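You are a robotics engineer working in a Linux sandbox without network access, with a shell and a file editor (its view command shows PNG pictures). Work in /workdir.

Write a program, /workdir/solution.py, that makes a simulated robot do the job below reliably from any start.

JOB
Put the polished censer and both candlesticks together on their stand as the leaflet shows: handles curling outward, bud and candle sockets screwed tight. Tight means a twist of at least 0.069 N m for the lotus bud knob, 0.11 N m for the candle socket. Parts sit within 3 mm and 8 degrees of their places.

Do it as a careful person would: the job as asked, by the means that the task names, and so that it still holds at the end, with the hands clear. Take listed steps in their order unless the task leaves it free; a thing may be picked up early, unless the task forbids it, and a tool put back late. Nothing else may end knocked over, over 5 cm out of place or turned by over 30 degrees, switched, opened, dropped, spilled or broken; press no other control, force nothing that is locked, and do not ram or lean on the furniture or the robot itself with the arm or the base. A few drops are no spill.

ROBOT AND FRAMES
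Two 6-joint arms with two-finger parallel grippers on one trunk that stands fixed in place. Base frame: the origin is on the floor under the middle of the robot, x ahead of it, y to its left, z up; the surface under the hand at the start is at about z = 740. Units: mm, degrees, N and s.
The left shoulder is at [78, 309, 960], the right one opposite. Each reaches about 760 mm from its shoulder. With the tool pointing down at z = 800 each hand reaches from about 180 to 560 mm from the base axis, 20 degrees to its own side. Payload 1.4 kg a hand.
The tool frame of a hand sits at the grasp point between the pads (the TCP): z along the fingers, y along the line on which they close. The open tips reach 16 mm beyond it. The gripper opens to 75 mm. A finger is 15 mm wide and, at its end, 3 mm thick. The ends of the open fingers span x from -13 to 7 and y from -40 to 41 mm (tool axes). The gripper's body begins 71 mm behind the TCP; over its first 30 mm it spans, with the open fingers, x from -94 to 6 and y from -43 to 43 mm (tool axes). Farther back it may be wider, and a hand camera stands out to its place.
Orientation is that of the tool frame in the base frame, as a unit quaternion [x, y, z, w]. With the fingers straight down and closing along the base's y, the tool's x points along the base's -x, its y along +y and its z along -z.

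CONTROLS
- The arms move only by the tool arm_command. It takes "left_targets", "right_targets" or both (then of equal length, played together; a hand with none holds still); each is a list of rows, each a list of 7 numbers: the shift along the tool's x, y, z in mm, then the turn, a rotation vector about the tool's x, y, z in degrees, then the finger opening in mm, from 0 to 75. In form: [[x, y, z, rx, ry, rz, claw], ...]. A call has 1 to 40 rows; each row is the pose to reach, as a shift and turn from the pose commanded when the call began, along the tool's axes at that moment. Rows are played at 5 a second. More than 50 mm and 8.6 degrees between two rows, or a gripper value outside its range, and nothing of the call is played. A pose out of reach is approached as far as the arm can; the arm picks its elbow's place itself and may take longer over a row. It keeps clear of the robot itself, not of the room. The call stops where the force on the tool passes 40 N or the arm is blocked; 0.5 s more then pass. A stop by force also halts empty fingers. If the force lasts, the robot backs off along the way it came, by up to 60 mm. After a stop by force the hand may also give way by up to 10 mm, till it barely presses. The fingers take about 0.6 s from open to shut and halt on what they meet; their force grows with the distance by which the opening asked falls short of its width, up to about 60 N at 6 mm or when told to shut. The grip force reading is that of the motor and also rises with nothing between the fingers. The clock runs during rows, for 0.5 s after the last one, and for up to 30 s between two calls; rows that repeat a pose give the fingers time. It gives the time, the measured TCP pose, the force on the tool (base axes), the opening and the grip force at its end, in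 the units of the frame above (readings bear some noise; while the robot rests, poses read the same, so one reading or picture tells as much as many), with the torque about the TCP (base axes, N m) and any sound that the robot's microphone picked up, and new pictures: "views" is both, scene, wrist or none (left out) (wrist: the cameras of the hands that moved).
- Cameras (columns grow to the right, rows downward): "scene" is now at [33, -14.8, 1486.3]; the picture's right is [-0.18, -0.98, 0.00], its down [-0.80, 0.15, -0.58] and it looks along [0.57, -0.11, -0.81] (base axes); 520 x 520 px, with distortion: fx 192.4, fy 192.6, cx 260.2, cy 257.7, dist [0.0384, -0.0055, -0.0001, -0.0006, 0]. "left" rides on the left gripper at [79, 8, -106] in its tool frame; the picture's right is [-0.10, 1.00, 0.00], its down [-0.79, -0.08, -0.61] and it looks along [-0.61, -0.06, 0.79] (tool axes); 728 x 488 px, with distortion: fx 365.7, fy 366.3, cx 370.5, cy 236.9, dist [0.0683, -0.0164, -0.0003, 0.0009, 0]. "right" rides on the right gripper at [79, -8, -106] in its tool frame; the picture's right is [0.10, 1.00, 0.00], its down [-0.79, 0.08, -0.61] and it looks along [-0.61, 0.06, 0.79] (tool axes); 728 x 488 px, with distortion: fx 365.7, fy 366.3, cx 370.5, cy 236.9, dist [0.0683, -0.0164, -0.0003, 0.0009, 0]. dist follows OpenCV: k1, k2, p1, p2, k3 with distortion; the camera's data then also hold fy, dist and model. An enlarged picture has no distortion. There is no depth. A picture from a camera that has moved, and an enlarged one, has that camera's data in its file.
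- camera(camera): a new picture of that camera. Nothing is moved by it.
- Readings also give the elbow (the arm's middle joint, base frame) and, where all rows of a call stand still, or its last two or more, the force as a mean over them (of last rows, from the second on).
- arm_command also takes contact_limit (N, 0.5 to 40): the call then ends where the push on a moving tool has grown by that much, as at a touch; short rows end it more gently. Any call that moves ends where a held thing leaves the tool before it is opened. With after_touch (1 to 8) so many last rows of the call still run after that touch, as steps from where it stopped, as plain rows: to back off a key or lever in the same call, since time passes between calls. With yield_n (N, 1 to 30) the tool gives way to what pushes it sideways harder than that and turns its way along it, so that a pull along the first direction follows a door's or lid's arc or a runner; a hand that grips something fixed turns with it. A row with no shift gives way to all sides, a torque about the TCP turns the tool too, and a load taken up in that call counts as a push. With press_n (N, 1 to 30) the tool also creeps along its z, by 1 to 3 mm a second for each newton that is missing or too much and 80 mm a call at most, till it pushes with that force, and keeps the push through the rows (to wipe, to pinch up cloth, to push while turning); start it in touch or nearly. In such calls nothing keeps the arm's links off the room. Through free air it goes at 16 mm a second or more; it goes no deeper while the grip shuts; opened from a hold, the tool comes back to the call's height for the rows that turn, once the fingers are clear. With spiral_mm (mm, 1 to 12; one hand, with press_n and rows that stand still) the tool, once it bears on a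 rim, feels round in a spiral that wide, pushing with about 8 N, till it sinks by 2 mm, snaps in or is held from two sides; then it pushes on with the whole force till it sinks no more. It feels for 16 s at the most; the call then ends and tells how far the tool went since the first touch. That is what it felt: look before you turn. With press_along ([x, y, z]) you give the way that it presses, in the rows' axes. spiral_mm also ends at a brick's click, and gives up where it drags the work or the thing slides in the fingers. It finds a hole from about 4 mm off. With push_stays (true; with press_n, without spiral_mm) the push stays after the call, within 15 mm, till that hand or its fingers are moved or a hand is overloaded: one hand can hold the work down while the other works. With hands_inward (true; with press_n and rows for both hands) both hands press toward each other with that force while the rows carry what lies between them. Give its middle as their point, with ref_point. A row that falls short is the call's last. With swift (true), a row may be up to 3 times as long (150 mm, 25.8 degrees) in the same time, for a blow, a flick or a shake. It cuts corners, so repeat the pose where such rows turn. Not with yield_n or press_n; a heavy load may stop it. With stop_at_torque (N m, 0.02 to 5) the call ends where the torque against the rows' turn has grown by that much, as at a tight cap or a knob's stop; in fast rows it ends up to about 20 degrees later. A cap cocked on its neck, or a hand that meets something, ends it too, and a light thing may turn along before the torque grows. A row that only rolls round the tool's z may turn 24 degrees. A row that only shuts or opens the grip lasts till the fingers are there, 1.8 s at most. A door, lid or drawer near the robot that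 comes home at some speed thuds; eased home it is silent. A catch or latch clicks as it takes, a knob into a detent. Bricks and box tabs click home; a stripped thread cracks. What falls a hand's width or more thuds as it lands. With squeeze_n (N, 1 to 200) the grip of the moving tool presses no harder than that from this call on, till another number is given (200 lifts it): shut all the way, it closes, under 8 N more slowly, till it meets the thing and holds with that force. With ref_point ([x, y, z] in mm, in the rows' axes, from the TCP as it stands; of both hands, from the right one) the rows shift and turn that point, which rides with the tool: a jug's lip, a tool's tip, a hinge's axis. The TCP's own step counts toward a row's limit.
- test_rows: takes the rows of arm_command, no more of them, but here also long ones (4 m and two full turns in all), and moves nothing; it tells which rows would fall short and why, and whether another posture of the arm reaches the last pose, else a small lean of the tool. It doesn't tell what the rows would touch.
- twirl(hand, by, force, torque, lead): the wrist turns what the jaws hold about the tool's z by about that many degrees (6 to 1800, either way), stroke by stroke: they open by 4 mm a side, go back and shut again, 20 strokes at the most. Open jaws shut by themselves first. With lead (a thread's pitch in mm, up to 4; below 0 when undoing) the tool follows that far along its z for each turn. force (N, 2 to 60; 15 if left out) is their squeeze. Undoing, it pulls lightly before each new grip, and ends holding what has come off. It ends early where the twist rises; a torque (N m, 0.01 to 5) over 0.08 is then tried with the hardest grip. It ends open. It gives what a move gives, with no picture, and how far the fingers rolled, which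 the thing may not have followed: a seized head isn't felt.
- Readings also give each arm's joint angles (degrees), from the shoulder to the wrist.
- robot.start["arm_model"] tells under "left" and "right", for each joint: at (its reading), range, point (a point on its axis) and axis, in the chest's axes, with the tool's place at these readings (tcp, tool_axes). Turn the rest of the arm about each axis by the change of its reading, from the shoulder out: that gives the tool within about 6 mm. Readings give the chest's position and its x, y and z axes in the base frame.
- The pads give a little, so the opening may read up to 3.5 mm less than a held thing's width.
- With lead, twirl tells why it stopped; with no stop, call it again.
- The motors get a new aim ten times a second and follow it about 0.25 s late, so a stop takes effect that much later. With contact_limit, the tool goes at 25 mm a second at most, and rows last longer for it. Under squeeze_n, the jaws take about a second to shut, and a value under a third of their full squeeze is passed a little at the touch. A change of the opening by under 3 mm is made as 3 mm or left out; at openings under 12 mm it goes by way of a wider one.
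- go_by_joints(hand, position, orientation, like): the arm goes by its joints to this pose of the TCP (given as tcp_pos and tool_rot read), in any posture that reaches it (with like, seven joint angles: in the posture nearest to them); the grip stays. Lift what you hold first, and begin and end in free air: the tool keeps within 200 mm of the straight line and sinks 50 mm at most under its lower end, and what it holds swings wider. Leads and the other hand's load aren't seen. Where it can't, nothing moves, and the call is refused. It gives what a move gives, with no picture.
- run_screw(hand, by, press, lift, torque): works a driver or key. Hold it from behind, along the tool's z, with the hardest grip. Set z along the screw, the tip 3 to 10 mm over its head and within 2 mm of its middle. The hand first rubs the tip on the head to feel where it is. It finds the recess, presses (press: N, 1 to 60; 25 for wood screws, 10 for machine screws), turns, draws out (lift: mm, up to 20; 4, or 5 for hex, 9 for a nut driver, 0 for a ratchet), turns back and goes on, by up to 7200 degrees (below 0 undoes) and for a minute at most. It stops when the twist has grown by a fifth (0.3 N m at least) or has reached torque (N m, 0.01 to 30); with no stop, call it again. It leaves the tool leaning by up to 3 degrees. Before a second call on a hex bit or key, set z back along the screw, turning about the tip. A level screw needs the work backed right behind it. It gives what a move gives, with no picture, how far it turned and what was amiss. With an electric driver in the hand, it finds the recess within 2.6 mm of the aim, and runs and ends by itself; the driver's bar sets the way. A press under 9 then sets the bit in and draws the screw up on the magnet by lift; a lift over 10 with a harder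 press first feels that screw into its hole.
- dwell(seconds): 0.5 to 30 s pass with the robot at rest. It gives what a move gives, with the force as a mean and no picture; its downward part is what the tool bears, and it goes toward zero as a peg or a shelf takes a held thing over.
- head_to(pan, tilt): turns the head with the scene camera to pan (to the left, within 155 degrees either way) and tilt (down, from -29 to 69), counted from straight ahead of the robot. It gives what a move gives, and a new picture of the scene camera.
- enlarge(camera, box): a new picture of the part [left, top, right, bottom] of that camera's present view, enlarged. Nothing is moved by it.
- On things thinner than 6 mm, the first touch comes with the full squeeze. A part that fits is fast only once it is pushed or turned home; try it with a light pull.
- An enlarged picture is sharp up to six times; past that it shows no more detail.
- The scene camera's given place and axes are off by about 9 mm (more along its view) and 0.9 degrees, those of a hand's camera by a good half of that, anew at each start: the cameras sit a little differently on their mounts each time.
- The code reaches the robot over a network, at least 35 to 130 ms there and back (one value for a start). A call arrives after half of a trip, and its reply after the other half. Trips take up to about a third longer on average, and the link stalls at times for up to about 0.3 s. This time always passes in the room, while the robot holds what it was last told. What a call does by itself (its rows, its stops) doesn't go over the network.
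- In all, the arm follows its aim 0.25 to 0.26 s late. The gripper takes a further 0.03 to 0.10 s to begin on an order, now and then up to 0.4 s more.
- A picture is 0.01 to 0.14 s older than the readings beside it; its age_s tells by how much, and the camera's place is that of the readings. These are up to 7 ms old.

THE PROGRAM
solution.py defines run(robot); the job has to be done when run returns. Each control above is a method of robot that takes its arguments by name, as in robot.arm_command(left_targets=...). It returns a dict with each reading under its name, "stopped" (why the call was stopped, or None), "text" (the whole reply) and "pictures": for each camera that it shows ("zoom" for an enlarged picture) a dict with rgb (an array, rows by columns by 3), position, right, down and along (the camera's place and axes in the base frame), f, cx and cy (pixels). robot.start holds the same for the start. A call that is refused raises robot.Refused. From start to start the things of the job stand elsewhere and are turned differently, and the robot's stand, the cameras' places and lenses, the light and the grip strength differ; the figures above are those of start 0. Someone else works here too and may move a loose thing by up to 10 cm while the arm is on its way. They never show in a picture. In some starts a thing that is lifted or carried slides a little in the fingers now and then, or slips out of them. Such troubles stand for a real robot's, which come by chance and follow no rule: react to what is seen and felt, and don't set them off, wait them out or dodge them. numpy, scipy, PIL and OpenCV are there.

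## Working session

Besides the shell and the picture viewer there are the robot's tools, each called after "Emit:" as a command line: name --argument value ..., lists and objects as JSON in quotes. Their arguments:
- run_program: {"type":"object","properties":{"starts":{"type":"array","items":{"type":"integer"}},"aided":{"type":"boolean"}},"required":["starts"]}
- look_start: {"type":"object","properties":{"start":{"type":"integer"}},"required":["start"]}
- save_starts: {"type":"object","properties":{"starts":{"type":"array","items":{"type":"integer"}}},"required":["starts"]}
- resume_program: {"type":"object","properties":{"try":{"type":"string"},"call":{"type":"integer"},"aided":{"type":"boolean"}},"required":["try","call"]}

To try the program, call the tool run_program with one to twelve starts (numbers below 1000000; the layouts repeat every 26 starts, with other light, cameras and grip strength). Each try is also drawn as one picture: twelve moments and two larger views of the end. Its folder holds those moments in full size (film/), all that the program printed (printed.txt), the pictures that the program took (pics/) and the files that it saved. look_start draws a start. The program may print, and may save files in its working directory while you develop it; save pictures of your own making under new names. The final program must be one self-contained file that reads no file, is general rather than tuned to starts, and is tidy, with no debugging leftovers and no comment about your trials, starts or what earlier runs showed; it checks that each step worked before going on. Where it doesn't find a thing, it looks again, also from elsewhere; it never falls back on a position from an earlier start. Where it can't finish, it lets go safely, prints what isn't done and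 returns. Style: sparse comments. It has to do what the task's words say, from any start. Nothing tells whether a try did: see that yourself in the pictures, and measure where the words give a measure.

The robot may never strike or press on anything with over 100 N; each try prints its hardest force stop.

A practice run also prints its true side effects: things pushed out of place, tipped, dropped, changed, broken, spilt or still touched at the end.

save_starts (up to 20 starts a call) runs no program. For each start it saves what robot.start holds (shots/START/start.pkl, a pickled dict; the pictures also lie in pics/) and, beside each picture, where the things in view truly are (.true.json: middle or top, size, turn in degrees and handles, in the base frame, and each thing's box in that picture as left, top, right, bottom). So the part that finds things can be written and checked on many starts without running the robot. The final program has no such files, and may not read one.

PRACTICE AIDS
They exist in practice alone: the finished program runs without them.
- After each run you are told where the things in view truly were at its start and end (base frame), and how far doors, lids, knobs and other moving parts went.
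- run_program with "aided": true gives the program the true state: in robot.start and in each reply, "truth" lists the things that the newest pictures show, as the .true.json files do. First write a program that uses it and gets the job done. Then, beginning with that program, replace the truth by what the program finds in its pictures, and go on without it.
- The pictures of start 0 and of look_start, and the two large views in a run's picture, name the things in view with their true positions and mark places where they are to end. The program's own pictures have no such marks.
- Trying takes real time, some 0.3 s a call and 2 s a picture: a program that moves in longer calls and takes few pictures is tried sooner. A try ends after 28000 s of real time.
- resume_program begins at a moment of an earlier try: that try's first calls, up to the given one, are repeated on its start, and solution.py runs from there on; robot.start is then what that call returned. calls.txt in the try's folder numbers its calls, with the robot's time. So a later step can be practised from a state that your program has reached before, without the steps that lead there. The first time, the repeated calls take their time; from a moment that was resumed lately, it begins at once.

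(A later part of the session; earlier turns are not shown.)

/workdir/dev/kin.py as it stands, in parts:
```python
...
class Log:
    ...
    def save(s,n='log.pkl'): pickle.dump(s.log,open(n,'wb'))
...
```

```bash
cd /workdir && f(){ grep -v "look \|fits\|regrip\|inspect\|over \|twist \|held \|entry\|STATE" runs/040_start$1/log.txt | cut -c1-200; }; echo ==6; f 6 | tail -22; echo ==8; f 8 | tail -36; grep twist runs/040_start8/log.txt | cut -c1-100; echo ==4; f 4 | tail -52
```

```text
==6
[473 713s c45] seated [-0.53 -1.02  0.37 -0.55  0.26  0.14]
[477 718s c46] DONE handle 0.50 0.05 [([435.0, 198.0, 843.0], -92.0, 0), ([432.0, 110.0, 843.0], -91.0, 0)]
[477 718s c46] TROUBLE no handle is within reach [([435.0, 198.0, 843.0], -92.0, 0), ([432.0, 110.0, 843.0], -91.0, 0)]
[490 729s c48] survey gone [] new [] missing []
[490 729s c48] TROUBLE no handle is within reach [([435.0, 198.0, 843.0], -92.0, 0), ([432.0, 110.0, 843.0], -91.0, 0)]
[501 734s c49] survey gone [] new [] missing []
[501 734s c49] bring handle left 20.16 [431.76 194.24 842.94] True
[510 752s c51] picked handle [ 0.5  -0.87  1.42  0.32  0.61  2.28] 5.50 6
[533 785s c53] seated [-0.43  0.46  0.09  0.33  0.23 -0.17]
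[537 790s c53] DONE handle 0.54 0.90 [([435.0, 217.0, 843.0], 88.0, 0), ([432.0, 110.0, 843.0], -91.0, 0)]
[537 790s c54] TROUBLE no handle is within reach [([435.0, 217.0, 843.0], 88.0, 0), ([432.0, 110.0, 843.0], -91.0, 0)]
[550 799s c55] survey gone [] new [] missing []
[550 799s c56] TROUBLE no handle is within reach [([435.0, 217.0, 843.0], 88.0, 0), ([432.0, 110.0, 843.0], -91.0, 0)]
[561 805s c57] survey gone [] new [] missing []
[561 805s c57] TROUBLE no handle is within reach [([435.0, 217.0, 843.0], 88.0, 0), ([432.0, 110.0, 843.0], -91.0, 0)]
[572 810s c58] survey gone [] new [] missing []
[572 810s c59] TROUBLE no handle is within reach [([435.0, 217.0, 843.0], 88.0, 0), ([432.0, 110.0, 843.0], -91.0, 0)]
[583 816s c60] survey gone [] new [] missing []
[583 816s c61] TROUBLE no handle is within reach [([435.0, 217.0, 843.0], 88.0, 0), ([432.0, 110.0, 843.0], -91.0, 0)]
[594 821s c62] survey gone [] new [] missing []
[594 821s c62] TROUBLE no handle is within reach [([435.0, 217.0, 843.0], 88.0, 0), ([432.0, 110.0, 843.0], -91.0, 0)]
[605 826s c63] survey gone [] new [] missing []
==8
[540 788s c58] TEXT heard: thud
[542 789s c58] CHAOS handle [485.76 255.59 926.02] 0.00 [([481.0, 435.0, 779.0], 8.0, 0), ([536.0, 312.0, 747.0], -8.0, 69)]
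[542 789s c58] TROUBLE chaos [([481.0, 435.0, 779.0], 8.0, 0), ([536.0, 312.0, 747.0], -8.0, 69)]
[559 803s c60] survey gone [] new [] missing ['handle']
[580 837s c66] bring handle left 7.76 [483.62 436.21 778.58] True
[590 851s c67] picked handle [-1.03  0.1  -0.29  0.17  0.58  1.73] 5.20 6
[609 874s c68] seated [-0.75 -0.59  0.62 -0.07  0.63 -0.15]
[613 879s c68] DONE handle 0.66 0.95 [([469.0, 442.0, 779.0], 98.0, 0), ([536.0, 312.0, 747.0], -8.0, 69)]
[613 879s c69] bring handle left 2.47 [470.65 445.9  778.34] False
[624 899s c70] picked handle [ 0.54  0.99  0.35 -0.45  0.38  0.72] 5.00 6
[646 928s c73] seated [-0.59 -1.01 -2.35  0.04  0.26 -0.17]
[650 932s c73] DONE handle 0.49 0.01 [([428.0, 58.0, 843.0], 88.0, 0), ([536.0, 312.0, 747.0], -8.0, 69)]
[650 932s c74] TROUBLE no handle is within reach [([428.0, 58.0, 843.0], 88.0, 0), ([536.0, 312.0, 747.0], -8.0, 69)]
[663 944s c76] survey gone [('bud', np.float64(0.13), np.float64(0.21)), ('handle', np.float64(0.32), np.float64(0.08))] new [] missing ['bud', 'handle']
[678 968s c83] bring bud left 21.95 [432.94  -0.7  879.94] True
[689 988s c84] picked bud [-0.83  0.39 -0.99  0.75 -0.    0.12] 19.50 21.00
[698 1009s c84] TROUBLE the bud has come off its thread [([423.0, -25.0, 852.0], 166.0, 96)]
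[714 1023s c85] survey gone [] new ['bud'] missing ['handle']
[714 1023s c90] bring bud left 22.53 [433.84   1.06 880.25] True
[717 1036s c91] TROUBLE the bud is not where it was [([423.0, -25.0, 852.0], 166.0, 96)]
[730 1046s c93] survey gone [] new ['bud'] missing ['handle']
[730 1046s c98] bring bud left 22.59 [433.5    1.06 880.28] True
[733 1060s c98] TROUBLE the bud is not where it was [([423.0, -25.0, 852.0], 166.0, 96)]
[746 1070s c100] survey gone [] new ['bud'] missing ['handle']
[746 1070s c105] bring bud right 22.01 [433.76   0.73 880.26] True
[749 1084s c106] TROUBLE the bud is not where it was [([423.0, -25.0, 852.0], 166.0, 96)]
[762 1094s c108] survey gone [('bud', np.float64(0.0), np.float64(0.0))] new ['bud'] missing ['handle']
[762 1094s c113] bring bud right 23.23 [432.84   1.72 884.3 ] True
[765 1108s c113] TROUBLE the bud is not where it was [([423.0, -25.0, 852.0], 166.0, 96)]
[778 1118s c115] survey gone [('handle', np.float64(0.03), np.float64(0.02))] new ['bud'] missing ['handle']
[778 1118s c120] bring bud left 23.39 [432.77   1.48 884.32] True
[781 1132s c122] TROUBLE the bud is not where it was [([423.0, -25.0, 852.0], 166.0, 96)]
[794 1143s c123] survey gone [] new ['bud'] missing ['handle']
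[794 1143s c128] bring bud left 21.71 [432.91   1.6  884.36] True
[797 1157s c129] TROUBLE the bud is not where it was [([423.0, -25.0, 852.0], 166.0, 96)]
[810 1167s c131] survey gone [] new ['bud'] missing ['handle']
[440 576s c55] twist 1 154 17.21 0.07 15.40 [-3.   1.8 -4.6]
[445 589s c55] twist 2 308 17.21 0.08 14.90 [-3.   1.8 -5.4]
[450 601s c55] twist 3 462 17.21 0.10 15.30 [-3.2  1.7 -5. ]
[455 614s c55] twist 4 616 17.21 0.05 15.80 [-2.5  2.1 -5.6]
[460 626s c55] twist 5 770 17.21 0.07 16.40 [-2.2  1.9 -5.2]
[465 639s c55] twist 6 924 17.21 0.08 15.00 [-2.1  1.1 -4.9]
[470 652s c55] twist 7 1078 17.21 0.05 16.30 [-2.3  2.2 -4.7]
[475 664s c55] twist 8 1232 17.21 0.03 15.90 [-3.1  1.3 -5.4]
[480 677s c55] twist 9 1386 17.21 0.07 16.20 [-2.8  1.  -5.7]
[485 689s c55] twist 10 1540 17.21 0.08 15.30 [-3.2  1.7 -5.3]
[490 701s c55] twist 11 1694 17.21 0.06 16.10 [-2.7  1.8 -4.5]
[495 714s c55] twist 12 1848 17.21 0.06 15.60 [-3.1  2.3 -5. ]
[500 726s c55] twist 13 2002 17.21 0.08 14.90 [-2.8  2.6 -5.5]
[505 739s c55] twist 14 2156 17.21 0.22 15.80 [-2.6  4.2 -5.1]
[510 751s c55] twist 15 2310 17.21 0.26 16.20 [-3.8  4.1 -6.1]
[694 1002s c84] twist 1 147 7.17 0.10 5.90 [-6.6 -0.6 -3.9]
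==4
[88 116s c14] DONE plinth 0.74 0.75 [([409.0, -19.0, 769.0], 95.0, 0)]
[88 116s c14] bring bowl right 0.07 [ 379.27 -332.82  774.43] False
[101 137s c15] picked bowl [-0.48  0.1   0.89  0.05  0.8   0.08] 53.50 54
[143 185s c17] seated [-0.85  0.2   0.79 -0.11  0.32  0.02]
[147 189s c18] DONE bowl 0.57 0.54 [([409.0, -19.0, 807.0], -85.0, 0)]
[147 189s c18] bring lid right 0.08 [ 295.68 -200.02  758.3 ] False
[162 210s c19] picked lid [-0.38 -0.19 -0.07 -0.07  0.62  0.02] 54.80 56
[182 235s c21] seated [-0.75 -0.4   0.14 -0.41  0.29 -0.1 ]
[186 239s c22] DONE lid 0.67 0.43 [([408.0, -19.0, 854.0], 148.0, 0)]
[186 239s c25] bring bud right 13.88 [ 381.07 -202.05  750.7 ] True
[202 264s c26] picked bud [ 1.   -0.15  0.72 -0.03 -0.6   0.31] 19.80 21.00
[211 278s c26] set down [-2.72 -1.17  0.52 -0.09  0.87 -0.22] 6 9.78 [ 390. -240.  740.]
[214 282s c27] bring bud right 0.14 [ 385.46 -241.66  755.8 ] False
[229 301s c27] picked bud [ 0.58  0.65  0.65 -0.13  0.08 -0.01] 19.50 21.00
[333 523s c31] DONE bud 0.59 0.52 [([408.0, -18.0, 879.0], 24.0, 0)]
[333 523s c31] bring handle left 4.17 [459.99 266.45 778.64] False
[348 547s c32] picked handle [-1.28  0.29 -2.1   0.43  0.21  0.11] 5.30 6
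[354 552s c32] CHAOS handle [452.39 267.46 876.14] 0.00 [([458.0, 314.0, 779.0], -9.0, 0), ([450.0, 258.0, 779.0], -8.0, 0)]
[354 552s c32] TROUBLE chaos [([458.0, 314.0, 779.0], -9.0, 0), ([450.0, 258.0, 779.0], -8.0, 0)]
[371 565s c34] survey gone [] new ['hand'] missing []
[371 565s c34] bring handle left 3.41 [469.11 321.83 778.67] False
[381 580s c34] picked handle [-0.69  0.16 -0.42  0.28  0.44 -0.12] 5.30 6
[422 630s c37] TROUBLE the left arm cannot reach that far [([409.0, -70.0, 854.0], -88.0, 7), ([450.0, 259.0, 779.0], -8.0, 0)]
[535 758s c42] set down [-3.04 -0.71  0.2  -0.18  0.9  -0.07] 0 1.02 [469.95 420.   740.  ]
[549 768s c44] survey gone [('handle', np.float64(0.0), np.float64(-0.01))] new [] missing ['handle']
[561 786s c46] bring handle left 4.15 [460.79 265.65 778.48] False
[571 799s c46] picked handle [-0.69  0.19  0.07 -0.09 -0.11 -0.59] 5.30 6
[602 839s c50] seated [ 0.02 -1.   -1.33  0.01  0.09 -0.09]
[606 844s c50] DONE handle 0.67 0.86 [([495.0, 410.0, 747.0], -2.0, 69), ([411.0, -71.0, 843.0], -88.0, 0)]
[606 844s c51] bring handle left 23.74 [529.69 436.05 743.4 ] True
[609 854s c51] TROUBLE the handle is not where it was [([495.0, 410.0, 747.0], -2.0, 69), ([411.0, -71.0, 843.0], -88.0, 0)]
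[622 862s c53] survey gone [] new [] missing ['handle']
[634 880s c55] bring handle left 26.10 [518.26 404.71 743.4 ] True
[637 885s c55] TROUBLE the handle is not where it was [([495.0, 410.0, 747.0], -2.0, 69), ([411.0, -71.0, 843.0], -88.0, 0)]
[650 893s c57] survey gone [] new [] missing ['handle']
[665 915s c60] bring handle left 25.78 [516.78 424.03 743.41] True
[668 920s c60] TROUBLE the handle is not where it was [([495.0, 410.0, 747.0], -2.0, 69), ([411.0, -71.0, 843.0], -88.0, 0)]
[681 928s c62] survey gone [] new [] missing ['handle']
[699 954s c65] bring handle left 27.98 [516.06 424.84 743.41] True
[702 959s c65] TROUBLE the handle is not where it was [([495.0, 410.0, 747.0], -2.0, 69), ([411.0, -71.0, 843.0], -88.0, 0)]
[715 967s c67] survey gone [] new [] missing ['handle']
[727 985s c69] bring handle left 28.44 [508.41 418.85 743.4 ] True
[730 989s c69] TROUBLE the handle is not where it was [([495.0, 410.0, 747.0], -2.0, 69), ([411.0, -71.0, 843.0], -88.0, 0)]
[743 996s c71] survey gone [] new [] missing ['handle']
[755 1014s c73] bring handle left 28.49 [508.37 418.23 743.4 ] True
[758 1018s c73] TROUBLE the handle is not where it was [([495.0, 410.0, 747.0], -2.0, 69), ([411.0, -71.0, 843.0], -88.0, 0)]
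[771 1026s c74] survey gone [] new [] missing ['handle']
[824 1114s c82] TROUBLE a handle cannot be found [([495.0, 410.0, 747.0], -2.0, 69), ([411.0, -71.0, 843.0], -88.0, 0)]
[837 1120s c84] survey gone [] new [] missing ['handle']
[849 1140s c87] bring handle left 33.47 [508.06 418.62 743.39] True
[852 1144s c87] TROUBLE the handle is not where it was [([495.0, 410.0, 747.0], -2.0, 69), ([411.0, -71.0, 843.0], -88.0, 0)]
[865 1151s c89] survey gone [] new [] missing ['handle']
```

```bash
cd /workdir && f(){ grep -v "look \|fits\|regrip\|inspect\|over \|twist \|held \|entry\|STATE" runs/040_start$1/log.txt | cut -c1-200; }; echo ==1; f 1 | tail -85
```

```text
==1
[0 0s c1] layout 1 {'bowl': 0.1, 'lid': 0.1, 'bud': 0.1}
[15 11s c7] survey gone [] new ['leaf', 'bloc', 'stan', 'hand', 'hand', 'bowl', 'bud', 'stem', 'sock', 'sock', 'foot', 'foot', 'stem', 'dish', 'plin', 'lid', 'dish'] missing []
[43 56s c15] bring bud left 19.77 [624.33  84.91 750.7 ] True
[55 81s c15] picked bud [-0.89 -1.12 -0.91  0.13  0.61 -0.3 ] 19.90 21.00
[61 87s c15] CHAOS bud [599.11  71.36 843.8 ] 0.00 [([639.0, 83.0, 750.0], -101.0, 90)]
[61 87s c15] TROUBLE chaos [([330.0, 86.0, 751.0], 14.0, 0)]
[81 104s c17] survey gone [] new ['bud'] missing []
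[81 104s c20] bring bud left 19.75 [622.12  84.44 750.7 ] True
[89 121s c20] picked bud [ 1.76 -0.29  3.84 -0.04  0.    0.06] 19.60 21.00
[98 134s c21] set down [-0.82  2.96  0.12  0.54  0.25  0.04] 3 18.69 [300.  -44.2 750.7]
[101 138s c22] bring plinth left 0.32 [313.9   89.73 751.1 ] False
[112 151s c23] picked plinth [0.58 0.13 0.52 0.29 0.18 0.33] 65.50 66
[146 190s c24] seated [-0.01  1.09 -0.57  0.21 -0.   -0.  ]
[150 194s c24] DONE plinth 0.73 0.72 [([442.0, 82.0, 769.0], 91.0, 0)]
[150 194s c25] bring bowl right 2.97 [579.83 -40.52 774.18] False
[165 219s c25] picked bowl [ 2.44  2.33  3.09 -0.22 -0.74  0.35] 53.20 54
[171 225s c25] CHAOS bowl [589.88 -39.32 900.28] 0.00 [([622.0, -32.0, 774.0], 134.0, 0)]
[171 225s c25] TROUBLE chaos [([622.0, -32.0, 774.0], 134.0, 0)]
[188 240s c27] survey gone [] new ['bowl'] missing []
[188 240s c27] bring bowl right 4.79 [604.42 -30.97 774.39] False
[203 262s c28] picked bowl [ 2.34  0.98  2.78 -0.27  0.08 -0.16] 53.20 54
[223 284s c29] seated [ 0.63  0.38 -0.78  0.14 -0.14 -0.08]
[227 289s c29] DONE bowl 0.62 0.62 [([441.0, 82.0, 807.0], 91.0, 0)]
[227 289s c30] bring lid left 0.23 [ 327.43 -141.94  758.25] False
[238 312s c30] picked lid [-0.11  1.07 -0.38  0.73  0.06  0.42] 54.90 56
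[244 318s c31] CHAOS lid [ 327.17 -138.82  845.85] 0.00 [([338.0, -125.0, 758.0], -21.0, 0)]
[244 318s c31] TROUBLE chaos [([338.0, -125.0, 758.0], -21.0, 0)]
[261 334s c32] survey gone [] new ['lid'] missing []
[261 334s c33] bring lid left 0.46 [ 319.85 -122.15  758.3 ] False
[275 358s c33] picked lid [ 0.69  0.01  0.1   0.55 -0.36  0.26] 54.90 56
[295 381s c35] seated [ 1.97 -1.57  0.09 -0.25 -0.19  0.1 ]
[299 386s c35] DONE lid 0.53 0.45 [([441.0, 81.0, 854.0], -6.0, 0)]
[299 386s c39] bring bud right 11.84 [301.85 -60.16 750.82] True
[315 415s c40] picked bud [-0.66  0.82  0.54  0.43  0.23  0.11] 19.60 21.00
[322 426s c41] set down [-1.99 -1.66 -1.5  -0.37  0.46 -0.16] 1 9.13 [300. -60. 740.]
[325 430s c41] bring bud left 0.12 [297.75 -61.18 755.8 ] False
[339 457s c42] picked bud [-1.53 -0.09  0.24  0.4   0.1  -0.19] 19.60 21.00
[441 674s c44] DONE bud 0.47 0.40 [([442.0, 82.0, 879.0], -67.0, 0)]
[441 674s c45] bring handle left 0.69 [489.32 344.43 778.68] False
[451 688s c45] picked handle [-0.69  0.72 -1.14  0.26 -0.66  1.46] 5.20 6
[612 868s c55] TROUBLE the handle does not go in [([522.0, 394.0, 779.0], -20.0, 0), ([436.0, 30.0, 867.0], -93.0, 14)]
[730 996s c60] set down [-2.12 -0.62  0.15 -0.13  0.62 -0.09] 0 1.21 [379.95 390.   740.  ]
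[744 1006s c61] survey gone [('handle', np.float64(0.08), np.float64(-0.04))] new [] missing ['handle']
[777 1055s c68] bring handle left 1.20 [510.87 396.83 778.23] False
[790 1072s c68] picked handle [ 0.4  -0.01  1.59  0.38  0.43 -0.41] 5.20 6
[825 1115s c71] seated [-0.18 -1.26 -0.59 -0.15  0.02 -0.18]
[829 1120s c71] DONE handle 0.60 0.64 [([441.0, 28.0, 843.0], -90.0, 0), ([417.0, 386.0, 747.0], -1.0, 69)]
[829 1120s c84] bring stem right 5.44 [ 541.99 -364.6   767.43] True
[834 1145s c85] TROUBLE the stem is not where it was [([441.0, 28.0, 843.0], -90.0, 0), ([417.0, 386.0, 747.0], -1.0, 69)]
[847 1153s c86] survey gone [('handle', np.float64(0.03), np.float64(-0.04))] new [] missing ['handle']
[897 1233s c93] TROUBLE a handle cannot be found [([441.0, 28.0, 843.0], -90.0, 0), ([417.0, 386.0, 747.0], -1.0, 69)]
[910 1240s c95] survey gone [] new [] missing ['handle']
[925 1263s c97] bring handle left 34.35 [406.92 422.87 743.4 ] True
[930 1273s c98] TROUBLE the handle is not where it was [([441.0, 28.0, 843.0], -90.0, 0), ([417.0, 386.0, 747.0], -1.0, 69)]
[943 1280s c99] survey gone [] new [] missing ['handle']
[996 1367s c108] TROUBLE a handle cannot be found [([441.0, 28.0, 843.0], -90.0, 0), ([417.0, 386.0, 747.0], -1.0, 69)]
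[1009 1375s c109] survey gone [] new [] missing ['handle']
[1059 1454s c116] TROUBLE a handle cannot be found [([441.0, 28.0, 843.0], -90.0, 0), ([417.0, 386.0, 747.0], -1.0, 69)]
[1072 1462s c118] survey gone [] new [] missing ['handle']
[1125 1548s c127] TROUBLE a handle cannot be found [([441.0, 28.0, 843.0], -90.0, 0), ([417.0, 386.0, 747.0], -1.0, 69)]
[1138 1555s c129] survey gone [] new [] missing ['handle']
[1173 1613s c136] bring handle left 29.73 [409.47 424.65 743.39] True
[1178 1624s c137] TROUBLE the handle is not where it was [([441.0, 28.0, 843.0], -90.0, 0), ([417.0, 386.0, 747.0], -1.0, 69)]
[1191 1631s c139] survey gone [] new [] missing ['handle']
[1244 1714s c147] TROUBLE a handle cannot be found [([441.0, 28.0, 843.0], -90.0, 0), ([417.0, 386.0, 747.0], -1.0, 69)]
[1257 1722s c149] survey gone [] new [] missing ['handle']
```

```bash
cd /workdir && cat mont.py; ls runs/040_start8/ | grep -E "o0(2[45]|3[0-9]|4|5[0-3])" | tr '\n' ' '; sed -n '/\[301 /,/\[440 /p' runs/040_start8/log.txt | grep "look\|over" | cut -c1-200 | head -40; sed -n '/\[510 /,/\[527 /p' runs/040_start8/log.txt | cut -c1-200
```

```text
import sys
from PIL import Image
def mont(files, out, cols=2, scale=1.0):
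    ims=[Image.open(f).convert('RGB') for f in files]
    ims=[i.resize((int(i.width*scale),int(i.height*scale)),Image.LANCZOS) for i in ims]
    w=max(i.width for i in ims);h=max(i.height for i in ims)
    rows=(len(ims)+cols-1)//cols
    M=Image.new('RGB',(w*cols,h*rows))
    for k,i in enumerate(ims): M.paste(i,((k%cols)*w,(k//cols)*h))
    M.save(out)
if __name__=='__main__':
    mont(sys.argv[4:],sys.argv[1],int(sys.argv[2]),float(sys.argv[3]))
o0242.jpg o0246.jpg o0248.jpg o0255.jpg o0304.jpg o0306.jpg o0309.jpg o0312.jpg o0315.jpg o0317.jpg o0329.jpg o0337.jpg o0341.jpg o0351.jpg o0356.jpg o0360.jpg o0371.jpg o0375.jpg o0384.jpg o0388.jpg o0397.jpg o0407.jpg o0411.jpg o0415.jpg o0422.jpg o0426.jpg o0430.jpg o0435.jpg o0515.jpg o0529.jpg o0531.jpg o0535.jpg o0538.jpg [304 412s c45] look left True d [-1.4  0.1 -0.4  0.  -0.1  0.1] stan0.64/0.6 dish0.65/0.7 bud0.63/1.0 sock0.61/0.8 plin0.72/0.4
[306 415s c45] look left True d [-0.3 -0.1  0.2  0.1  0.  -0. ] stan0.66/0.6 bud0.60/1.0
[309 418s c45] look left True d [ 0.1  0.1  0.3 -0.   0.   0. ] stan0.70/0.5 bud0.69/1.0
[312 422s c46] look left True d [-0.1 -0.1 -0.2 -0.1  0.  -0.1] stan0.67/0.7 dish0.66/0.5 sock0.64/0.8
[315 427s c46] look left True d [ 0.5  0.  -0.7  0.  -0.  -0. ] stan0.82/1.0 dish0.75/0.7 bowl0.55/0.5 dish0.66/0.7 stem0.71/0.9 sock0.76/1.0 lid0.26/0.3
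[317 429s c47] look left True d [ 0.6  0.5  0.1 -0.1 -0.   0.1] stan0.80/0.9 dish0.76/0.7 bowl0.52/0.4 dish0.63/0.7 stem0.72/0.9 sock0.76/1.0 plin0.48/0.7 lid0.28/0.3
[317 429s c47] over [-0.26  0.7   5.25 -0.3  -0.04 -0.36]
[329 443s c47] look left True d [-0.3 -0.2 -0.3  0.   0.  -0.1] stan0.81/0.9 dish0.76/0.7 bowl0.54/0.5 dish0.63/0.7 stem0.72/0.9 sock0.79/1.0 plin0.45/0.7 lid0.28/0.3
[329 443s c47] over [ 0.08 -1.7   4.77 -1.13 -0.15 -0.53]
[337 452s c47] look left True d [ 0.2 -0.1  0.6 -0.1 -0.1 -0. ] stan0.81/0.8 dish0.75/0.7 bowl0.53/0.4 dish0.60/0.7 stem0.73/0.9 sock0.76/1.0 plin0.54/0.6 lid0.29/0.3
[341 456s c48] look left True d [ 0.   0.5 -0.6  0.1  0.1  0.1] stan0.81/0.9 foot0.50/0.2 dish0.74/0.7 bowl0.55/0.4 dish0.62/0.7 stem0.73/0.9 sock0.76/0.9 plin0.45/0.7 lid0.27/0.3
[341 456s c48] over [ 0.83  1.06  7.28 -0.02  0.03  0.45]
[351 468s c48] look left True d [-0.   0.  -0.1  0.   0.   0. ] stan0.81/0.9 foot0.60/0.3 dish0.76/0.7 bowl0.53/0.4 dish0.66/0.7 stem0.74/0.9 sock0.74/1.0 plin0.39/0.7 lid0.27/0.3
[351 468s c49] over [ 0.43 -1.07  7.02 -0.64  0.25  0.23]
[356 473s c49] look left True d [ 0.1 -0.3  0.5 -0.1 -0.1 -0. ] stan0.80/0.9 foot0.65/0.5 dish0.74/0.7 bowl0.55/0.4 dish0.62/0.7 stem0.73/0.9 sock0.75/1.0 plin0.55/0.6 lid0.30/0.4
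[360 478s c49] look left True d [ 0.3  0.4  0.   0.1 -0.1  0.1] stan0.81/0.8 foot0.53/0.4 dish0.75/0.7 bowl0.57/0.4 dish0.61/0.7 stem0.74/0.9 sock0.78/1.0 plin0.51/0.7 lid0.29/0.3
[360 478s c49] over [1.25 0.99 3.58 0.12 0.06 0.11]
[371 491s c50] look left True d [-0.6 -0.2 -0.4  0.   0.1 -0.1] stan0.81/0.9 foot0.73/0.5 dish0.75/0.7 bowl0.53/0.4 dish0.62/0.7 stem0.73/0.9 sock0.78/1.0 plin0.47/0.7 lid0.27/0.3
[371 491s c50] over [-0.   -2.57  4.25 -0.85  0.42 -0.1 ]
[375 495s c50] look left True d [ 0.1 -0.1  0.  -0.1 -0.   0. ] stan0.81/0.9 foot0.65/0.3 dish0.74/0.7 bowl0.54/0.4 dish0.63/0.7 stem0.73/0.9 sock0.80/0.9 plin0.43/0.8 lid0.27/0.3
[375 495s c50] over [ 2.08 -1.54  4.19 -0.49 -0.16  0.05]
[384 505s c51] look left True d [ 0.  -0.1  0.4 -0.1 -0.  -0. ] stan0.80/0.9 foot0.63/0.5 dish0.74/0.7 bowl0.57/0.4 dish0.64/0.7 stem0.74/0.9 sock0.75/1.0 plin0.53/0.6 lid0.29/0.3
[388 509s c51] look left True d [-0.   0.5 -0.8  0.2  0.   0. ] stan0.79/0.8 foot0.61/0.5 dish0.74/0.7 bowl0.58/0.4 dish0.61/0.7 stem0.72/0.9 sock0.74/1.0 plin0.57/0.6 lid0.29/0.4
[388 509s c51] over [-0.96  2.1   4.68  0.46  0.35  0.31]
[397 519s c51] look left True d [-0.1 -0.3  0.2 -0.1  0.  -0. ] stan0.80/0.8 foot0.65/0.5 dish0.75/0.7 bowl0.56/0.4 dish0.63/0.7 stem0.74/0.9 sock0.79/1.0 plin0.53/0.6 lid0.29/0.3
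[397 519s c52] over [-1.09 -0.15  2.11 -0.26  0.5   0.08]
[407 531s c52] look left True d [ 0.2 -0.1  0.6 -0.1 -0.1  0. ] stan0.78/0.8 foot0.62/0.7 dish0.74/0.7 bowl0.55/0.4 dish0.62/0.7 stem0.74/0.9 sock0.76/1.0 plin0.56/0.6 lid0.32/0.4
[411 535s c52] look left True d [ 0.2  0.4 -0.2  0.1 -0.   0.1] stan0.81/0.9 foot0.58/0.4 dish0.75/0.7 bowl0.54/0.4 dish0.65/0.7 stem0.74/0.9 sock0.74/1.0 plin0.45/0.7 lid0.28/0.4
[411 535s c52] over [ 1.96 -0.57  4.47  0.16  0.18  0.36]
[415 539s c53] look left True d [-0.2 -0.1 -0.3  0.   0.  -0. ] stan0.81/0.9 foot0.67/0.4 dish0.75/0.7 bowl0.57/0.5 dish0.65/0.7 stem0.74/0.9 sock0.76/1.0 plin0.44/0.7 lid0.27/0.4
[415 539s c53] over [ 2.08 -2.94  4.05 -0.4   0.18  0.28]
[422 547s c53] look left True d [ 0.1 -0.2  0.4 -0.1 -0.  -0. ] stan0.82/0.9 foot0.67/0.6 dish0.74/0.7 bowl0.57/0.4 dish0.63/0.7 stem0.73/0.9 sock0.75/1.0 plin0.50/0.7 lid0.29/0.4
[426 552s c54] look left True d [-0.   0.4 -0.8  0.2  0.   0. ] stan0.78/0.7 foot0.64/0.6 dish0.75/0.7 bowl0.55/0.4 dish0.63/0.7 stem0.75/0.9 sock0.77/1.0 plin0.53/0.6 lid0.30/0.4
[426 552s c54] over [-2.98  3.56  3.11  0.25  0.23  0.1 ]
[430 556s c54] look left True d [-0.  -0.2  0.2 -0.1  0.1  0. ] stan0.79/0.7 foot0.66/0.5 dish0.76/0.7 bowl0.55/0.4 dish0.63/0.7 stem0.74/0.9 sock0.76/1.0 plin0.53/0.7 lid0.30/0.4
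[430 556s c54] over [-1.65  1.18  3.14 -0.29  0.03  0.04]
[435 562s c54] look left True d [ 0.1 -0.   0.4 -0.1 -0.1 -0. ] stan0.78/0.7 foot0.63/0.7 dish0.75/0.7 bowl0.54/0.4 dish0.62/0.7 stem0.74/0.9 sock0.74/1.0 plin0.53/0.6 lid0.31/0.4
[510 751s c55] twist 15 2310 17.21 0.26 16.20 [-3.8  4.1 -6.1]
[515 757s c56] look left True d [ 0.1 -0.2  0.7 -0.1 -0.1 -0.1] stan0.77/1.0 foot0.76/0.7 bowl0.50/0.5 dish0.68/0.7 stem0.70/0.9 bud0.10/0.1 sock0.58/1.0 lid0.17/0.1
[526 766s c56] inspect bowl 929 0.54 0.39 0.59 [-0.  -0.  -0.1  0.1 -0.1  0.5]
[526 766s c56] inspect bud 123 0.16 0.21 0.19 [-0.   0.1 -0.3 -0.3 -0.1  0. ]
[526 766s c57] inspect plinth 720 0.70 0.61 0.70 [-0.   0.   0.3 -0.3  0.   0.1]
[526 766s c57] inspect lid 345 0.20 0.17 0.20 [ 0.   0.   0.2 -0.1  0.  -0. ]
[526 766s c57] survey gone [] new [] missing []
[526 766s c57] DONE bud 0.16 0.21 [([426.0, 5.0, 879.0], 48.0, 0)]
[526 766s c57] STATE 5
[526 766s c57] bring handle left 7.55 [493.5  381.54 778.12] True
[529 773s c58] look left True d [ 0.9 -0.5 -1.9 -0.2  0.1 -0.1] bloc0.72/1.0 hand0.47/0.7 hand0.60/1.0 stem0.75/1.0 foot0.63/0.7
[531 775s c58] look left True d [ 0.1 -0.7  0.1  0.1 -0.1 -0. ] bloc0.64/1.0 hand0.47/0.7 hand0.59/1.0 stem0.67/0.8 foot0.71/0.7
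[535 780s c58] look left True d [-0.   0.2 -0.3  0.1 -0.1  0. ] bloc0.70/1.0 hand0.47/0.7 hand0.56/0.9 stem0.74/0.9 foot0.73/0.6
[536 781s c58] picked handle [-0.75 -0.64 -0.93  0.28  0.08 -0.28] 5.50 6
[538 783s c58] look left True d [-0.5  0.3 -0.9 -0.1  0.1  0. ] bloc0.67/1.0 hand0.47/0.7 stem0.74/1.0 foot0.67/0.6
[538 783s c58] fits 30.84 0.46 [-0.9 -0.2 -0.2  0.3 -0.5  0. ] 84.22 0.68 [ 1.5 -0.5  6.6  0.8 -0.7  0.4]
[538 783s c58] held handle SLID gap 5.7 err(tool axes) [-0.2 -0.2  0.6] tilt 1 2
[540 788s c58] TEXT heard: thud
[542 789s c58] CHAOS handle [485.76 255.59 926.02] 0.00 [([481.0, 435.0, 779.0], 8.0, 0), ([536.0, 312.0, 747.0], -8.0, 69)]
[542 789s c58] TROUBLE chaos [([481.0, 435.0, 779.0], 8.0, 0), ([536.0, 312.0, 747.0], -8.0, 69)]
[559 803s c59] inspect bowl 929 0.54 0.41 0.56 [-0.   0.  -0.2  0.1 -0.   0.5]
[559 803s c59] inspect bud 123 0.15 0.22 0.18 [-0.   0.1 -0.4 -0.4 -0.1  0. ]
[559 803s c59] inspect plinth 720 0.69 0.61 0.69 [-0.  -0.   0.5 -0.2 -0.2 -0.1]
[559 803s c59] inspect lid 343 0.20 0.18 0.20 [ 0.   0.   0.1 -0.2  0.1  0. ]
[559 803s c60] survey gone [] new [] missing ['handle']
[562 810s c60] look left True d [ 0.6 -0.1  2.   0.1  0.  -0.1] bloc0.74/0.8 stan0.79/1.0 hand0.55/0.9 stem0.67/0.9 dish0.73/0.7 foot0.73/0.6 plin0.50/0.6
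[565 813s c61] look left True d [-0.3 -0.4 -0.4 -0.2  0.1 -0. ] bloc0.66/0.9 stan0.81/1.0 hand0.64/0.9 stem0.63/0.9 dish0.73/0.7 foot0.69/0.8
[568 818s c62] look left True d [-0.1  0.7  0.7 -0.1  0.1 -0. ] bloc0.74/0.7 stan0.76/0.6 stem0.73/0.9 foot0.68/1.0 dish0.71/0.7 bowl0.46/0.2 foot0.73/0.8 bud0.43/0.8 plin0.62/0.3 lid0.16/0.4
[571 823s c63] look left True d [ 0.4 -0.5 -1.6  0.   0.   0.1] bloc0.78/0.7 stem0.73/0.9 foot0.70/0.8
[574 828s c63] look left True d [ 0.2 -0.3  0.8  0.1 -0.1 -0.1] bloc0.72/0.8 hand0.65/0.9 stem0.72/1.0 foot0.78/0.7
[577 831s c64] look left True d [ 0.2  0.9  1.3 -0.1 -0.3  0.2] bloc0.70/1.0 stan0.72/0.8 bowl0.51/0.4 foot0.71/1.0 sock0.69/1.0 plin0.61/0.3
[580 837s c65] look left True d [ 0.5  0.1 -1.4  0.2  0.1 -0.1] bloc0.93/1.0 stem0.77/1.0 foot0.82/1.0 dish0.62/0.6 foot0.75/0.7
[580 837s c66] bring handle left 7.76 [483.62 436.21 778.58] True
[583 842s c66] look left True d [ 0.6 -1.1  0.1 -0.1  0.1  0. ] bloc0.74/1.0 hand0.60/0.9 stem0.74/1.0 foot0.84/0.7 hand0.19/0.3
[585 845s c66] look left True d [ 0.1 -0.3  0.4  0.1 -0.  -0. ] bloc0.69/1.0 hand0.64/1.0 stem0.78/1.0 foot0.76/0.6 hand0.19/0.4
[589 849s c67] look left True d [ 0.1  0.1 -0.1  0.1  0.   0. ] bloc0.70/1.0 hand0.66/0.9 stem0.75/1.0 foot0.74/0.6 hand0.21/0.4
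[590 851s c67] picked handle [-1.03  0.1  -0.29  0.17  0.58  1.73] 5.20 6
[592 853s c67] look left True d [-0.5  0.  -0.7  0.1  0.1 -0. ] bloc0.74/1.0 stem0.74/1.0 foot0.83/0.6 hand0.20/0.3
[592 853s c67] fits 40.77 0.55 [-1.1 -0.3 -0.2  0.3 -0.8  0. ] 65.91 0.64 [-0.5 -0.3 -1.8  0.5 -0.1  0.2]
[592 853s c67] held handle SLID gap 5.2 err(tool axes) [ 0.6 -0.2 -1.3] tilt 1 1
[595 858s c67] look left True d [ 0.4 -0.8  0.   0.1 -0.2  0. ] bloc0.77/0.5 sock0.81/1.0
[595 858s c67] fits 62.06 0.61 [-0.1 -0.2 -0.   0.2  0.   0. ] 62.84 0.62 [-0.1 -0.3 -0.   0.6  0.   0.1]
[595 858s c67] held handle  gap 5.2 err(tool axes) [-1.1  0.2 -0.2] tilt 1 0
[597 860s c67] look left True d [ 0.2  0.   0.3  0.1 -0.   0. ] bloc0.81/0.5 sock0.79/1.0
[597 860s c67] fits 44.19 0.53 [ 0.3 -0.1 -0.   0.2  0.5  0. ] 46.47 0.54 [ 0.4 -0.2 -0.   0.4  0.8  0.1]
[597 860s c67] held handle  gap 5.2 err(tool axes) [-1.2  0.3  0.3] tilt 1 1
[597 860s c67] over [ 0.75 -2.1   5.85 -0.36  0.15 -0.38]
[603 866s c67] look left True d [-0.2 -0.1  0.1 -0.1 -0.  -0. ] bloc0.79/0.5 sock0.80/1.0
[603 866s c67] fits 51.27 0.56 [ 0.1 -0.2 -0.   0.2  0.2  0. ] 51.05 0.56 [ 0.1 -0.2  0.   0.4  0.4  0.1]
[603 866s c67] held handle  gap 5.2 err(tool axes) [-0.7 -0.2 -0.7] tilt 1 0
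[603 866s c67] over [ 2.15  0.68  6.61  0.57 -0.29 -0.53]
[605 870s c67] entry [-0.85 -1.12 -5.55  0.18  0.82 -0.63]
[606 870s c67] look left True d [ 0.1  0.3 -0.   0.  -0.   0. ] bloc0.77/0.5 sock0.85/1.0
[606 870s c68] fits 30.14 0.49 [-0.1  0.2  0.  -0.2  0.   0. ] 40.27 0.50 [-3.2  0.2  0.1  0.2 -6.7  0.1]
[606 870s c68] held handle  gap 5.2 err(tool axes) [-0.9 -0.1 -0.5] tilt 1 1
[606 870s c68] entry [-0.54  0.21 -5.55  0.38  1.26 -0.45]
[609 874s c68] seated [-0.75 -0.59  0.62 -0.07  0.63 -0.15]
[613 879s c68] look left True d [-0.3  0.1 -0.1 -0.   0.   0. ] bloc0.77/0.6 hand0.66/1.0 sock0.80/1.0
[613 879s c68] DONE handle 0.66 0.95 [([469.0, 442.0, 779.0], 98.0, 0), ([536.0, 312.0, 747.0], -8.0, 69)]
[613 879s c69] bring handle left 2.47 [470.65 445.9  778.34] False
[616 888s c69] look left True d [ 0.8  1.2 -0.1 -0.  -0.1  0.1] bloc0.72/0.9 hand0.54/0.8 stem0.76/1.0 foot0.74/1.0 sock0.73/0.7 hand0.30/0.1
[618 891s c70] look left True d [ 0.2  0.1  0.4 -0.1 -0.1  0.1] bloc0.80/1.0 hand0.53/0.9 stem0.78/1.0 foot0.85/1.0 sock0.69/0.8 hand0.19/0.1
[623 897s c70] look left True d [ 0.2 -0.2  0.1 -0.  -0.  -0. ] bloc0.81/1.0 hand0.48/0.8 stem0.78/1.0 foot0.86/1.0 sock0.68/0.8 hand0.20/0.1
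[624 899s c70] picked handle [ 0.54  0.99  0.35 -0.45  0.38  0.72] 5.00 6
[626 900s c71] look left True d [-0.1 -0.1 -1.   0.1  0.1 -0. ] bloc0.80/1.0 stem0.78/0.9 sock0.73/0.7 hand0.25/0.2
[626 900s c71] fits 150.68 0.67 [ 0.3 -0.1  0.4  0.2 -0.2  0.5] 151.81 0.68 [ 0.2 -0.1  0.8  0.2 -0.   0.8]
[626 900s c71] held handle  gap 5.0 err(tool axes) [-0.2 -0.   1.3] tilt 1 0
[629 907s c71] look left True d [-0.1 -0.5  0.4 -0.   0.  -0.1] stan0.86/1.0 foot0.69/0.9 bowl0.50/0.3 sock0.59/1.0 plin0.53/0.6 lid0.12/0.2
[629 907s c71] fits 103.85 0.55 [ 0.  -0.5  0.2  0.5  0.1  0.1] 115.48 0.60 [ 0.4 -0.7 -0.4  0.8  1.1 -0.3]
[629 907s c71] held handle  gap 5.0 err(tool axes) [-1.2 -0.3  1.6] tilt 0 0
[631 909s c71] look left True d [ 0.   0.5 -0.6  0.1  0.1  0.1] stan0.86/0.9 foot0.70/0.9 dish0.42/0.7 bowl0.50/0.4 sock0.54/1.0 plin0.60/0.7 lid0.09/-0.1
[631 909s c71] fits 107.60 0.57 [ 0.3  0.   0.1 -0.1  0.4  0.2] 109.77 0.59 [ 0.6  0.  -0.3 -0.1  1.4  0.3]
[631 909s c71] held handle  gap 5.0 err(tool axes) [-0.8 -0.5  2.4] tilt 1 1
[631 909s c72] over [-0.01  1.53  4.42  0.38 -0.29  0.09]
[638 917s c72] look left True d [-0.  -0.4  0.3 -0.1 -0.1 -0.1] stan0.85/0.9 foot0.69/0.9 dish0.75/1.0 bowl0.47/0.4 sock0.58/1.0 plin0.59/0.6 lid0.10/0.1
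[638 917s c72] fits 89.33 0.52 [-0.2 -0.2  0.1  0.2 -0.1  0.1] 124.92 0.63 [ 2.  -0.1  0.   0.   3.1  0.2]
[638 917s c72] held handle SLID gap 5.0 err(tool axes) [-0.7  0.   2.4] tilt 2 1
[638 917s c72] over [ 0.21 -1.02  4.14  2.09 -0.13  0.12]
[643 924s c72] entry [-1.46 -0.01 -4.52  1.37  1.48 -0.02]
[644 924s c72] look left True d [ 0.1 -0.1  0.4 -0.1 -0.  -0. ] stan0.87/0.9 foot0.70/0.9 dish0.75/1.0 bowl0.50/0.4 sock0.57/1.0 plin0.61/0.6 lid0.10/0.0
[644 924s c73] fits 146.09 0.73 [-0.2  0.1 -0.  -0.1 -0.2  0.3] 148.48 0.74 [-0.2  0.1 -0.2 -0.2 -0.4  0.6]
[644 924s c73] held handle  gap 5.0 err(tool axes) [-0.4 -0.2  2.7] tilt 2 2
[644 924s c73] entry [-0.95 -0.23 -4.04  0.96  1.32 -0.16]
[646 928s c73] seated [-0.59 -1.01 -2.35  0.04  0.26 -0.17]
[650 932s c73] look left True d [-0.5  0.1 -0.6  0.2  0.1 -0. ] stan0.85/0.9 hand0.49/0.0 foot0.67/0.9 bowl0.50/0.4 sock0.56/1.0 plin0.59/0.6 lid0.09/0.1
[650 932s c73] DONE handle 0.49 0.01 [([428.0, 58.0, 843.0], 88.0, 0), ([536.0, 312.0, 747.0], -8.0, 69)]
[650 932s c73] STATE 6
[650 932s c74] TROUBLE no handle is within reach [([428.0, 58.0, 843.0], 88.0, 0), ([536.0, 312.0, 747.0], -8.0, 69)]
[663 944s c75] inspect handle 310 0.41 0.56 0.54 [-0.  -0.1 -1.5  0.7 -0.2 -0. ]
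[663 944s c75] inspect bowl 846 0.48 0.38 0.51 [-0.  -0.   0.1  0.1  0.3  0.8]
[663 944s c75] inspect bud 123 0.13 0.21 0.13 [ 0.   0.   0.1 -0.3 -0.1 -0. ]
[663 944s c75] inspect plinth 737 0.66 0.64 0.69 [-0.  -0.1 -0.1  0.2 -0.3 -0. ]
[663 944s c75] inspect lid 345 0.18 0.16 0.19 [ 0.   0.   0.4 -0.2  0.1 -0. ]
[663 944s c76] survey gone [('bud', np.float64(0.13), np.float64(0.21)), ('handle', np.float64(0.32), np.float64(0.08))] new [] missing ['bud', 'handle']
[663 944s c76] STATE 5
[666 951s c76] look left True d [ 0.  -0.1  0.8 -0.  -0.  -0. ] bloc0.83/1.0 stan0.73/0.7 stem0.65/0.8 dish0.67/0.6 bowl0.42/0.3 foot0.71/0.6 plin0.66/0.8
[669 956s c77] look left True d [-0.2 -0.7 -0.1  0.1  0.2 -0. ] bloc0.70/0.8 stem0.71/0.9 dish0.80/0.8 foot0.74/0.6
[672 959s c77] look left True d [ 0.1 -0.5  0.2  0.  -0.1 -0.1] bloc0.71/0.8 stem0.72/0.9 foot0.76/0.7
[675 964s c77] look left True d [ 0.2  0.6 -0.5 -0.   0.   0.1] bloc0.91/1.0 stem0.69/0.7
[678 968s c78] look left True d [-0.3  0.7  0.9  0.1 -0.   0.1] bloc0.73/0.7 stan0.72/0.5 hand0.40/0.5 foot0.57/1.0 dish0.67/0.9 bowl0.40/0.1 foot0.71/0.8 plin0.63/0.3 lid0.09/0.2
[678 968s c83] bring bud left 21.95 [432.94  -0.7  879.94] True
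[681 978s c83] look left True d [-0.4 -0.9 -1.5  0.3  0.1 -0.2] hand0.58/0.7 dish0.76/0.8 stem0.65/0.8 lid0.48/0.5 bud0.57/0.8
[683 980s c83] look left True d [ 0.1 -0.4 -0.2 -0.1 -0.1 -0.2] hand0.68/0.7 bowl0.36/0.3 dish0.62/0.5 stem0.73/0.8 lid0.29/0.3 bud0.35/0.9
[688 986s c84] look left True d [ 0.3  0.3 -0.1  0.  -0.1  0.1] stan0.85/0.0 hand0.64/0.7 bowl0.49/0.3 dish0.63/0.6 stem0.67/0.8 lid0.36/0.3 bud0.39/1.0
[689 988s c84] picked bud [-0.83  0.39 -0.99  0.75 -0.    0.12] 19.50 21.00
[693 996s c84] regrip [-0.8  4.3  2.5  1.9  0.7 -0.5]
[694 1002s c84] twist 1 147 7.17 0.10 5.90 [-6.6 -0.6 -3.9]
[698 1009s c84] TROUBLE the bud has come off its thread [([423.0, -25.0, 852.0], 166.0, 96)]
[714 1023s c84] inspect handle 308 0.34 0.60 0.58 [-0.  -0.  -1.1  0.6 -1.2  0.4]
[714 1023s c84] inspect bowl 879 0.49 0.38 0.65 [-0.   0.   0.  -0.5 -0.3  1.4]
[714 1023s c84] inspect plinth 725 0.66 0.72 0.70 [-0.1 -0.1 -0.2  0.5 -0.1  0.4]
[714 1023s c84] inspect lid 418 0.21 0.14 0.23 [-0.   0.1 -0.7 -0.2 -0.2  0. ]
[714 1023s c85] survey gone [] new ['bud'] missing ['handle']
[714 1023s c90] bring bud left 22.53 [433.84   1.06 880.25] True
[717 1036s c90] look left False d [ 0.4 -0.1  1.1 -0.1  0.   0.1] hand0.49/0.5 dish0.55/0.8 stem0.69/0.6 lid0.17/0.3 bud0.03/0.1
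[717 1036s c91] TROUBLE the bud is not where it was [([423.0, -25.0, 852.0], 166.0, 96)]
[730 1046s c92] inspect handle 308 0.35 0.59 0.59 [-0.  -0.1 -1.   0.8 -1.1  0.4]
[730 1046s c92] inspect bowl 857 0.52 0.31 0.65 [-0.  -0.   0.1 -0.3 -0.2  1.4]
[730 1046s c92] inspect plinth 716 0.67 0.72 0.70 [-0.1 -0.1 -0.1  0.6 -0.1  0.3]
[730 1046s c92] inspect lid 419 0.22 0.16 0.23 [-0.   0.   0.1  0.1 -0.3  0. ]
[730 1046s c93] survey gone [] new ['bud'] missing ['handle']
[730 1046s c98] bring bud left 22.59 [433.5    1.06 880.28] True
[733 1060s c98] look left True d [-0.   0.4 -0.4  0.2  0.   0. ] hand0.60/0.4 dish0.59/0.9 stem0.70/0.7 lid0.08/0.3 bud0.03/0.1
[733 1060s c98] TROUBLE the bud is not where it was [([423.0, -25.0, 852.0], 166.0, 96)]
[746 1070s c99] inspect handle 307 0.45 0.59 0.56 [ 0.   0.  -0.3  0.3 -0.9  0.2]
[746 1070s c99] inspect bowl 871 0.56 0.37 0.62 [-0.   0.  -0.3 -0.5 -0.2  0.7]
[746 1070s c99] inspect plinth 730 0.67 0.70 0.69 [-0.  -0.1 -0.1  0.8  0.   0.5]
[746 1070s c99] inspect lid 418 0.21 0.15 0.23 [-0.   0.  -0.2 -0.1 -0.5  0. ]
[746 1070s c100] survey gone [] new ['bud'] missing ['handle']
[746 1070s c105] bring bud right 22.01 [433.76   0.73 880.26] True
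[749 1084s c105] look right True d [ 0.1  0.4 -0.7 -0.3  0.1  0.1] hand0.57/0.7 stem0.61/0.8 foot0.55/1.0 bowl0.63/0.6 foot0.68/0.8 lid0.19/0.0 bud0.11/0.2
[749 1084s c106] TROUBLE the bud is not where it was [([423.0, -25.0, 852.0], 166.0, 96)]
[762 1094s c107] inspect handle 308 0.38 0.59 0.54 [-0.  -0.1 -0.9  0.8 -0.8  0.4]
[762 1094s c107] inspect bowl 871 0.61 0.35 0.62 [-0.  -0.  -0.5 -0.2  0.1  0.8]
[762 1094s c107] inspect plinth 721 0.68 0.70 0.69 [-0.1 -0.1 -0.1  0.7  0.   0.4]
[762 1094s c107] inspect lid 418 0.24 0.17 0.24 [-0.   0.   0.1  0.3 -0.1  0. ]
[762 1094s c108] survey gone [('bud', np.float64(0.0), np.float64(0.0))] new ['bud'] missing ['handle']
[762 1094s c113] bring bud right 23.23 [432.84   1.72 884.3 ] True
[765 1108s c113] look right False d [-0.2  0.3  0.8  0.2 -0.   0. ] bloc0.77/0.3 hand0.45/0.1 foot0.59/0.4 lid0.15/0.3 bud0.02/0.0
[765 1108s c113] TROUBLE the bud is not where it was [([423.0, -25.0, 852.0], 166.0, 96)]
[778 1118s c114] inspect handle 308 0.38 0.59 0.55 [ 0.  -0.1 -0.7  0.8 -0.9  0.5]
[778 1118s c114] inspect bowl 871 0.60 0.36 0.62 [-0.  -0.  -0.2 -0.2 -0.   0.7]
[778 1118s c114] inspect plinth 720 0.68 0.71 0.69 [-0.  -0.1 -0.1  0.6  0.   0.3]
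[778 1118s c114] inspect lid 419 0.24 0.16 0.23 [-0.   0.   0.   0.2 -0.1  0. ]
[778 1118s c115] survey gone [('handle', np.float64(0.03), np.float64(0.02))] new ['bud'] missing ['handle']
[778 1118s c120] bring bud left 23.39 [432.77   1.48 884.32] True
[781 1132s c120] look left True d [ 0.1  0.  -0.1  0.1 -0.  -0. ] dish0.72/0.7 stem0.71/0.6 lid0.09/0.1 bud0.12/0.1
[781 1132s c122] TROUBLE the bud is not where it was [([423.0, -25.0, 852.0], 166.0, 96)]
[794 1143s c122] inspect handle 307 0.40 0.58 0.54 [ 0.  -0.1 -0.7  0.6 -0.7  0.5]
[794 1143s c122] inspect bowl 872 0.59 0.32 0.62 [-0.  -0.  -0.4 -0.2  0.   0.6]
[794 1143s c122] inspect plinth 736 0.67 0.70 0.69 [-0.  -0.1  0.   0.7  0.1  0.3]
[794 1143s c122] inspect lid 419 0.24 0.17 0.25 [-0.   0.  -0.3  0.2 -0.1  0. ]
[794 1143s c123] survey gone [] new ['bud'] missing ['handle']
[794 1143s c128] bring bud left 21.71 [432.91   1.6  884.36] True
[797 1157s c128] look left False d [ 0.1 -0.1  0.4 -0.1 -0.   0. ] hand0.60/0.4 lid0.07/0.2 bud0.17/0.1
[797 1157s c129] TROUBLE the bud is not where it was [([423.0, -25.0, 852.0], 166.0, 96)]
[810 1167s c130] inspect handle 307 0.42 0.59 0.55 [ 0.  -0.1 -0.4  0.6 -0.8  0.6]
[810 1167s c130] inspect bowl 872 0.59 0.35 0.62 [-0.  -0.  -0.4 -0.2  0.1  0.6]
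[810 1167s c130] inspect plinth 734 0.67 0.69 0.67 [-0.  -0.1  0.   0.6  0.1  0.3]
[810 1167s c130] inspect lid 419 0.24 0.15 0.24 [-0.   0.  -0.4  0.3 -0.   0. ]
[810 1167s c131] survey gone [] new ['bud'] missing ['handle']
```

```bash
cd /workdir && python - <<'EOF'
from PIL import Image
fs=['o0255','o0315','o0435','o0515']
M=Image.new('RGB',(1456,976))
for i,f in enumerate(fs):
    M.paste(Image.open(f'runs/040_start8/{f}.jpg'),((i%2)*728,(i//2)*488))
M.save('/tmp/m.png')
EOF
sed -n '/\[255 /,/\[301 /p' runs/040_start8/log.txt | grep "look" | cut -c1-160
```

```text
[255 323s c32] look left True d [-0.8 -0.5 -0.7  0.   0.1 -0.2] stan0.79/0.9 foot0.74/1.0 dish0.74/0.7 bowl0.61/0.4 dish0.57/0.6 stem0.67/0.9 sock0.76/0.9 plin0
[260 340s c37] look right True d [ 0.1 -0.2  0.5 -0.3 -0.3 -0.1] stan0.60/0.7 stem0.80/1.0 bud0.67/0.9 sock0.67/0.8 plin0.49/0.4
[262 342s c38] look right True d [ 0.2  0.5 -0.1 -0.1 -0.   0.1] stan0.69/0.8 stem0.79/1.0 bud0.57/0.8 sock0.63/0.8
[267 347s c38] look right True d [ 0.  -0.  -0.1  0.  -0.  -0. ] stan0.67/0.7 stem0.80/1.0 bud0.69/0.7 sock0.68/0.8
[270 350s c38] look right True d [-0.4  0.1 -0.4 -0.   0.  -0. ] stan0.60/0.7 stem0.79/1.0 sock0.68/0.8
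[273 356s c38] look right True d [ 1.3 -0.5  0.5 -0.1  0.2 -0.1] stan0.69/0.0 bowl0.55/0.1 plin0.63/0.2
[283 382s c43] look left True d [ 0.2  1.2 -0.7 -0.1  0.2  0.3] stan0.72/0.1 bowl0.34/0.5 stem0.46/0.3 bud0.58/0.7 sock0.28/0.6 plin0.53/0.2
[285 384s c43] look left True d [ 0.1 -0.2 -0.3 -0.1  0.   0. ] stan0.78/0.1 bowl0.38/0.5 bud0.55/0.5 sock0.26/0.6 plin0.62/0.4
[290 390s c43] look left True d [-0.  -0.3  0.1 -0.  -0.   0.1] stan0.78/0.0 bowl0.42/0.4 bud0.55/0.4 sock0.25/0.7 plin0.59/0.4
[293 393s c44] look left True d [-0.4 -0.  -0.1  0.1  0.  -0.1] stan0.71/0.1 bowl0.42/0.6 stem0.76/0.9 plin0.51/0.2
[296 400s c44] look left True d [ 1.4 -2.5  0.5 -0.2  0.5 -0.2] stan0.67/0.2 plin0.64/0.1
```

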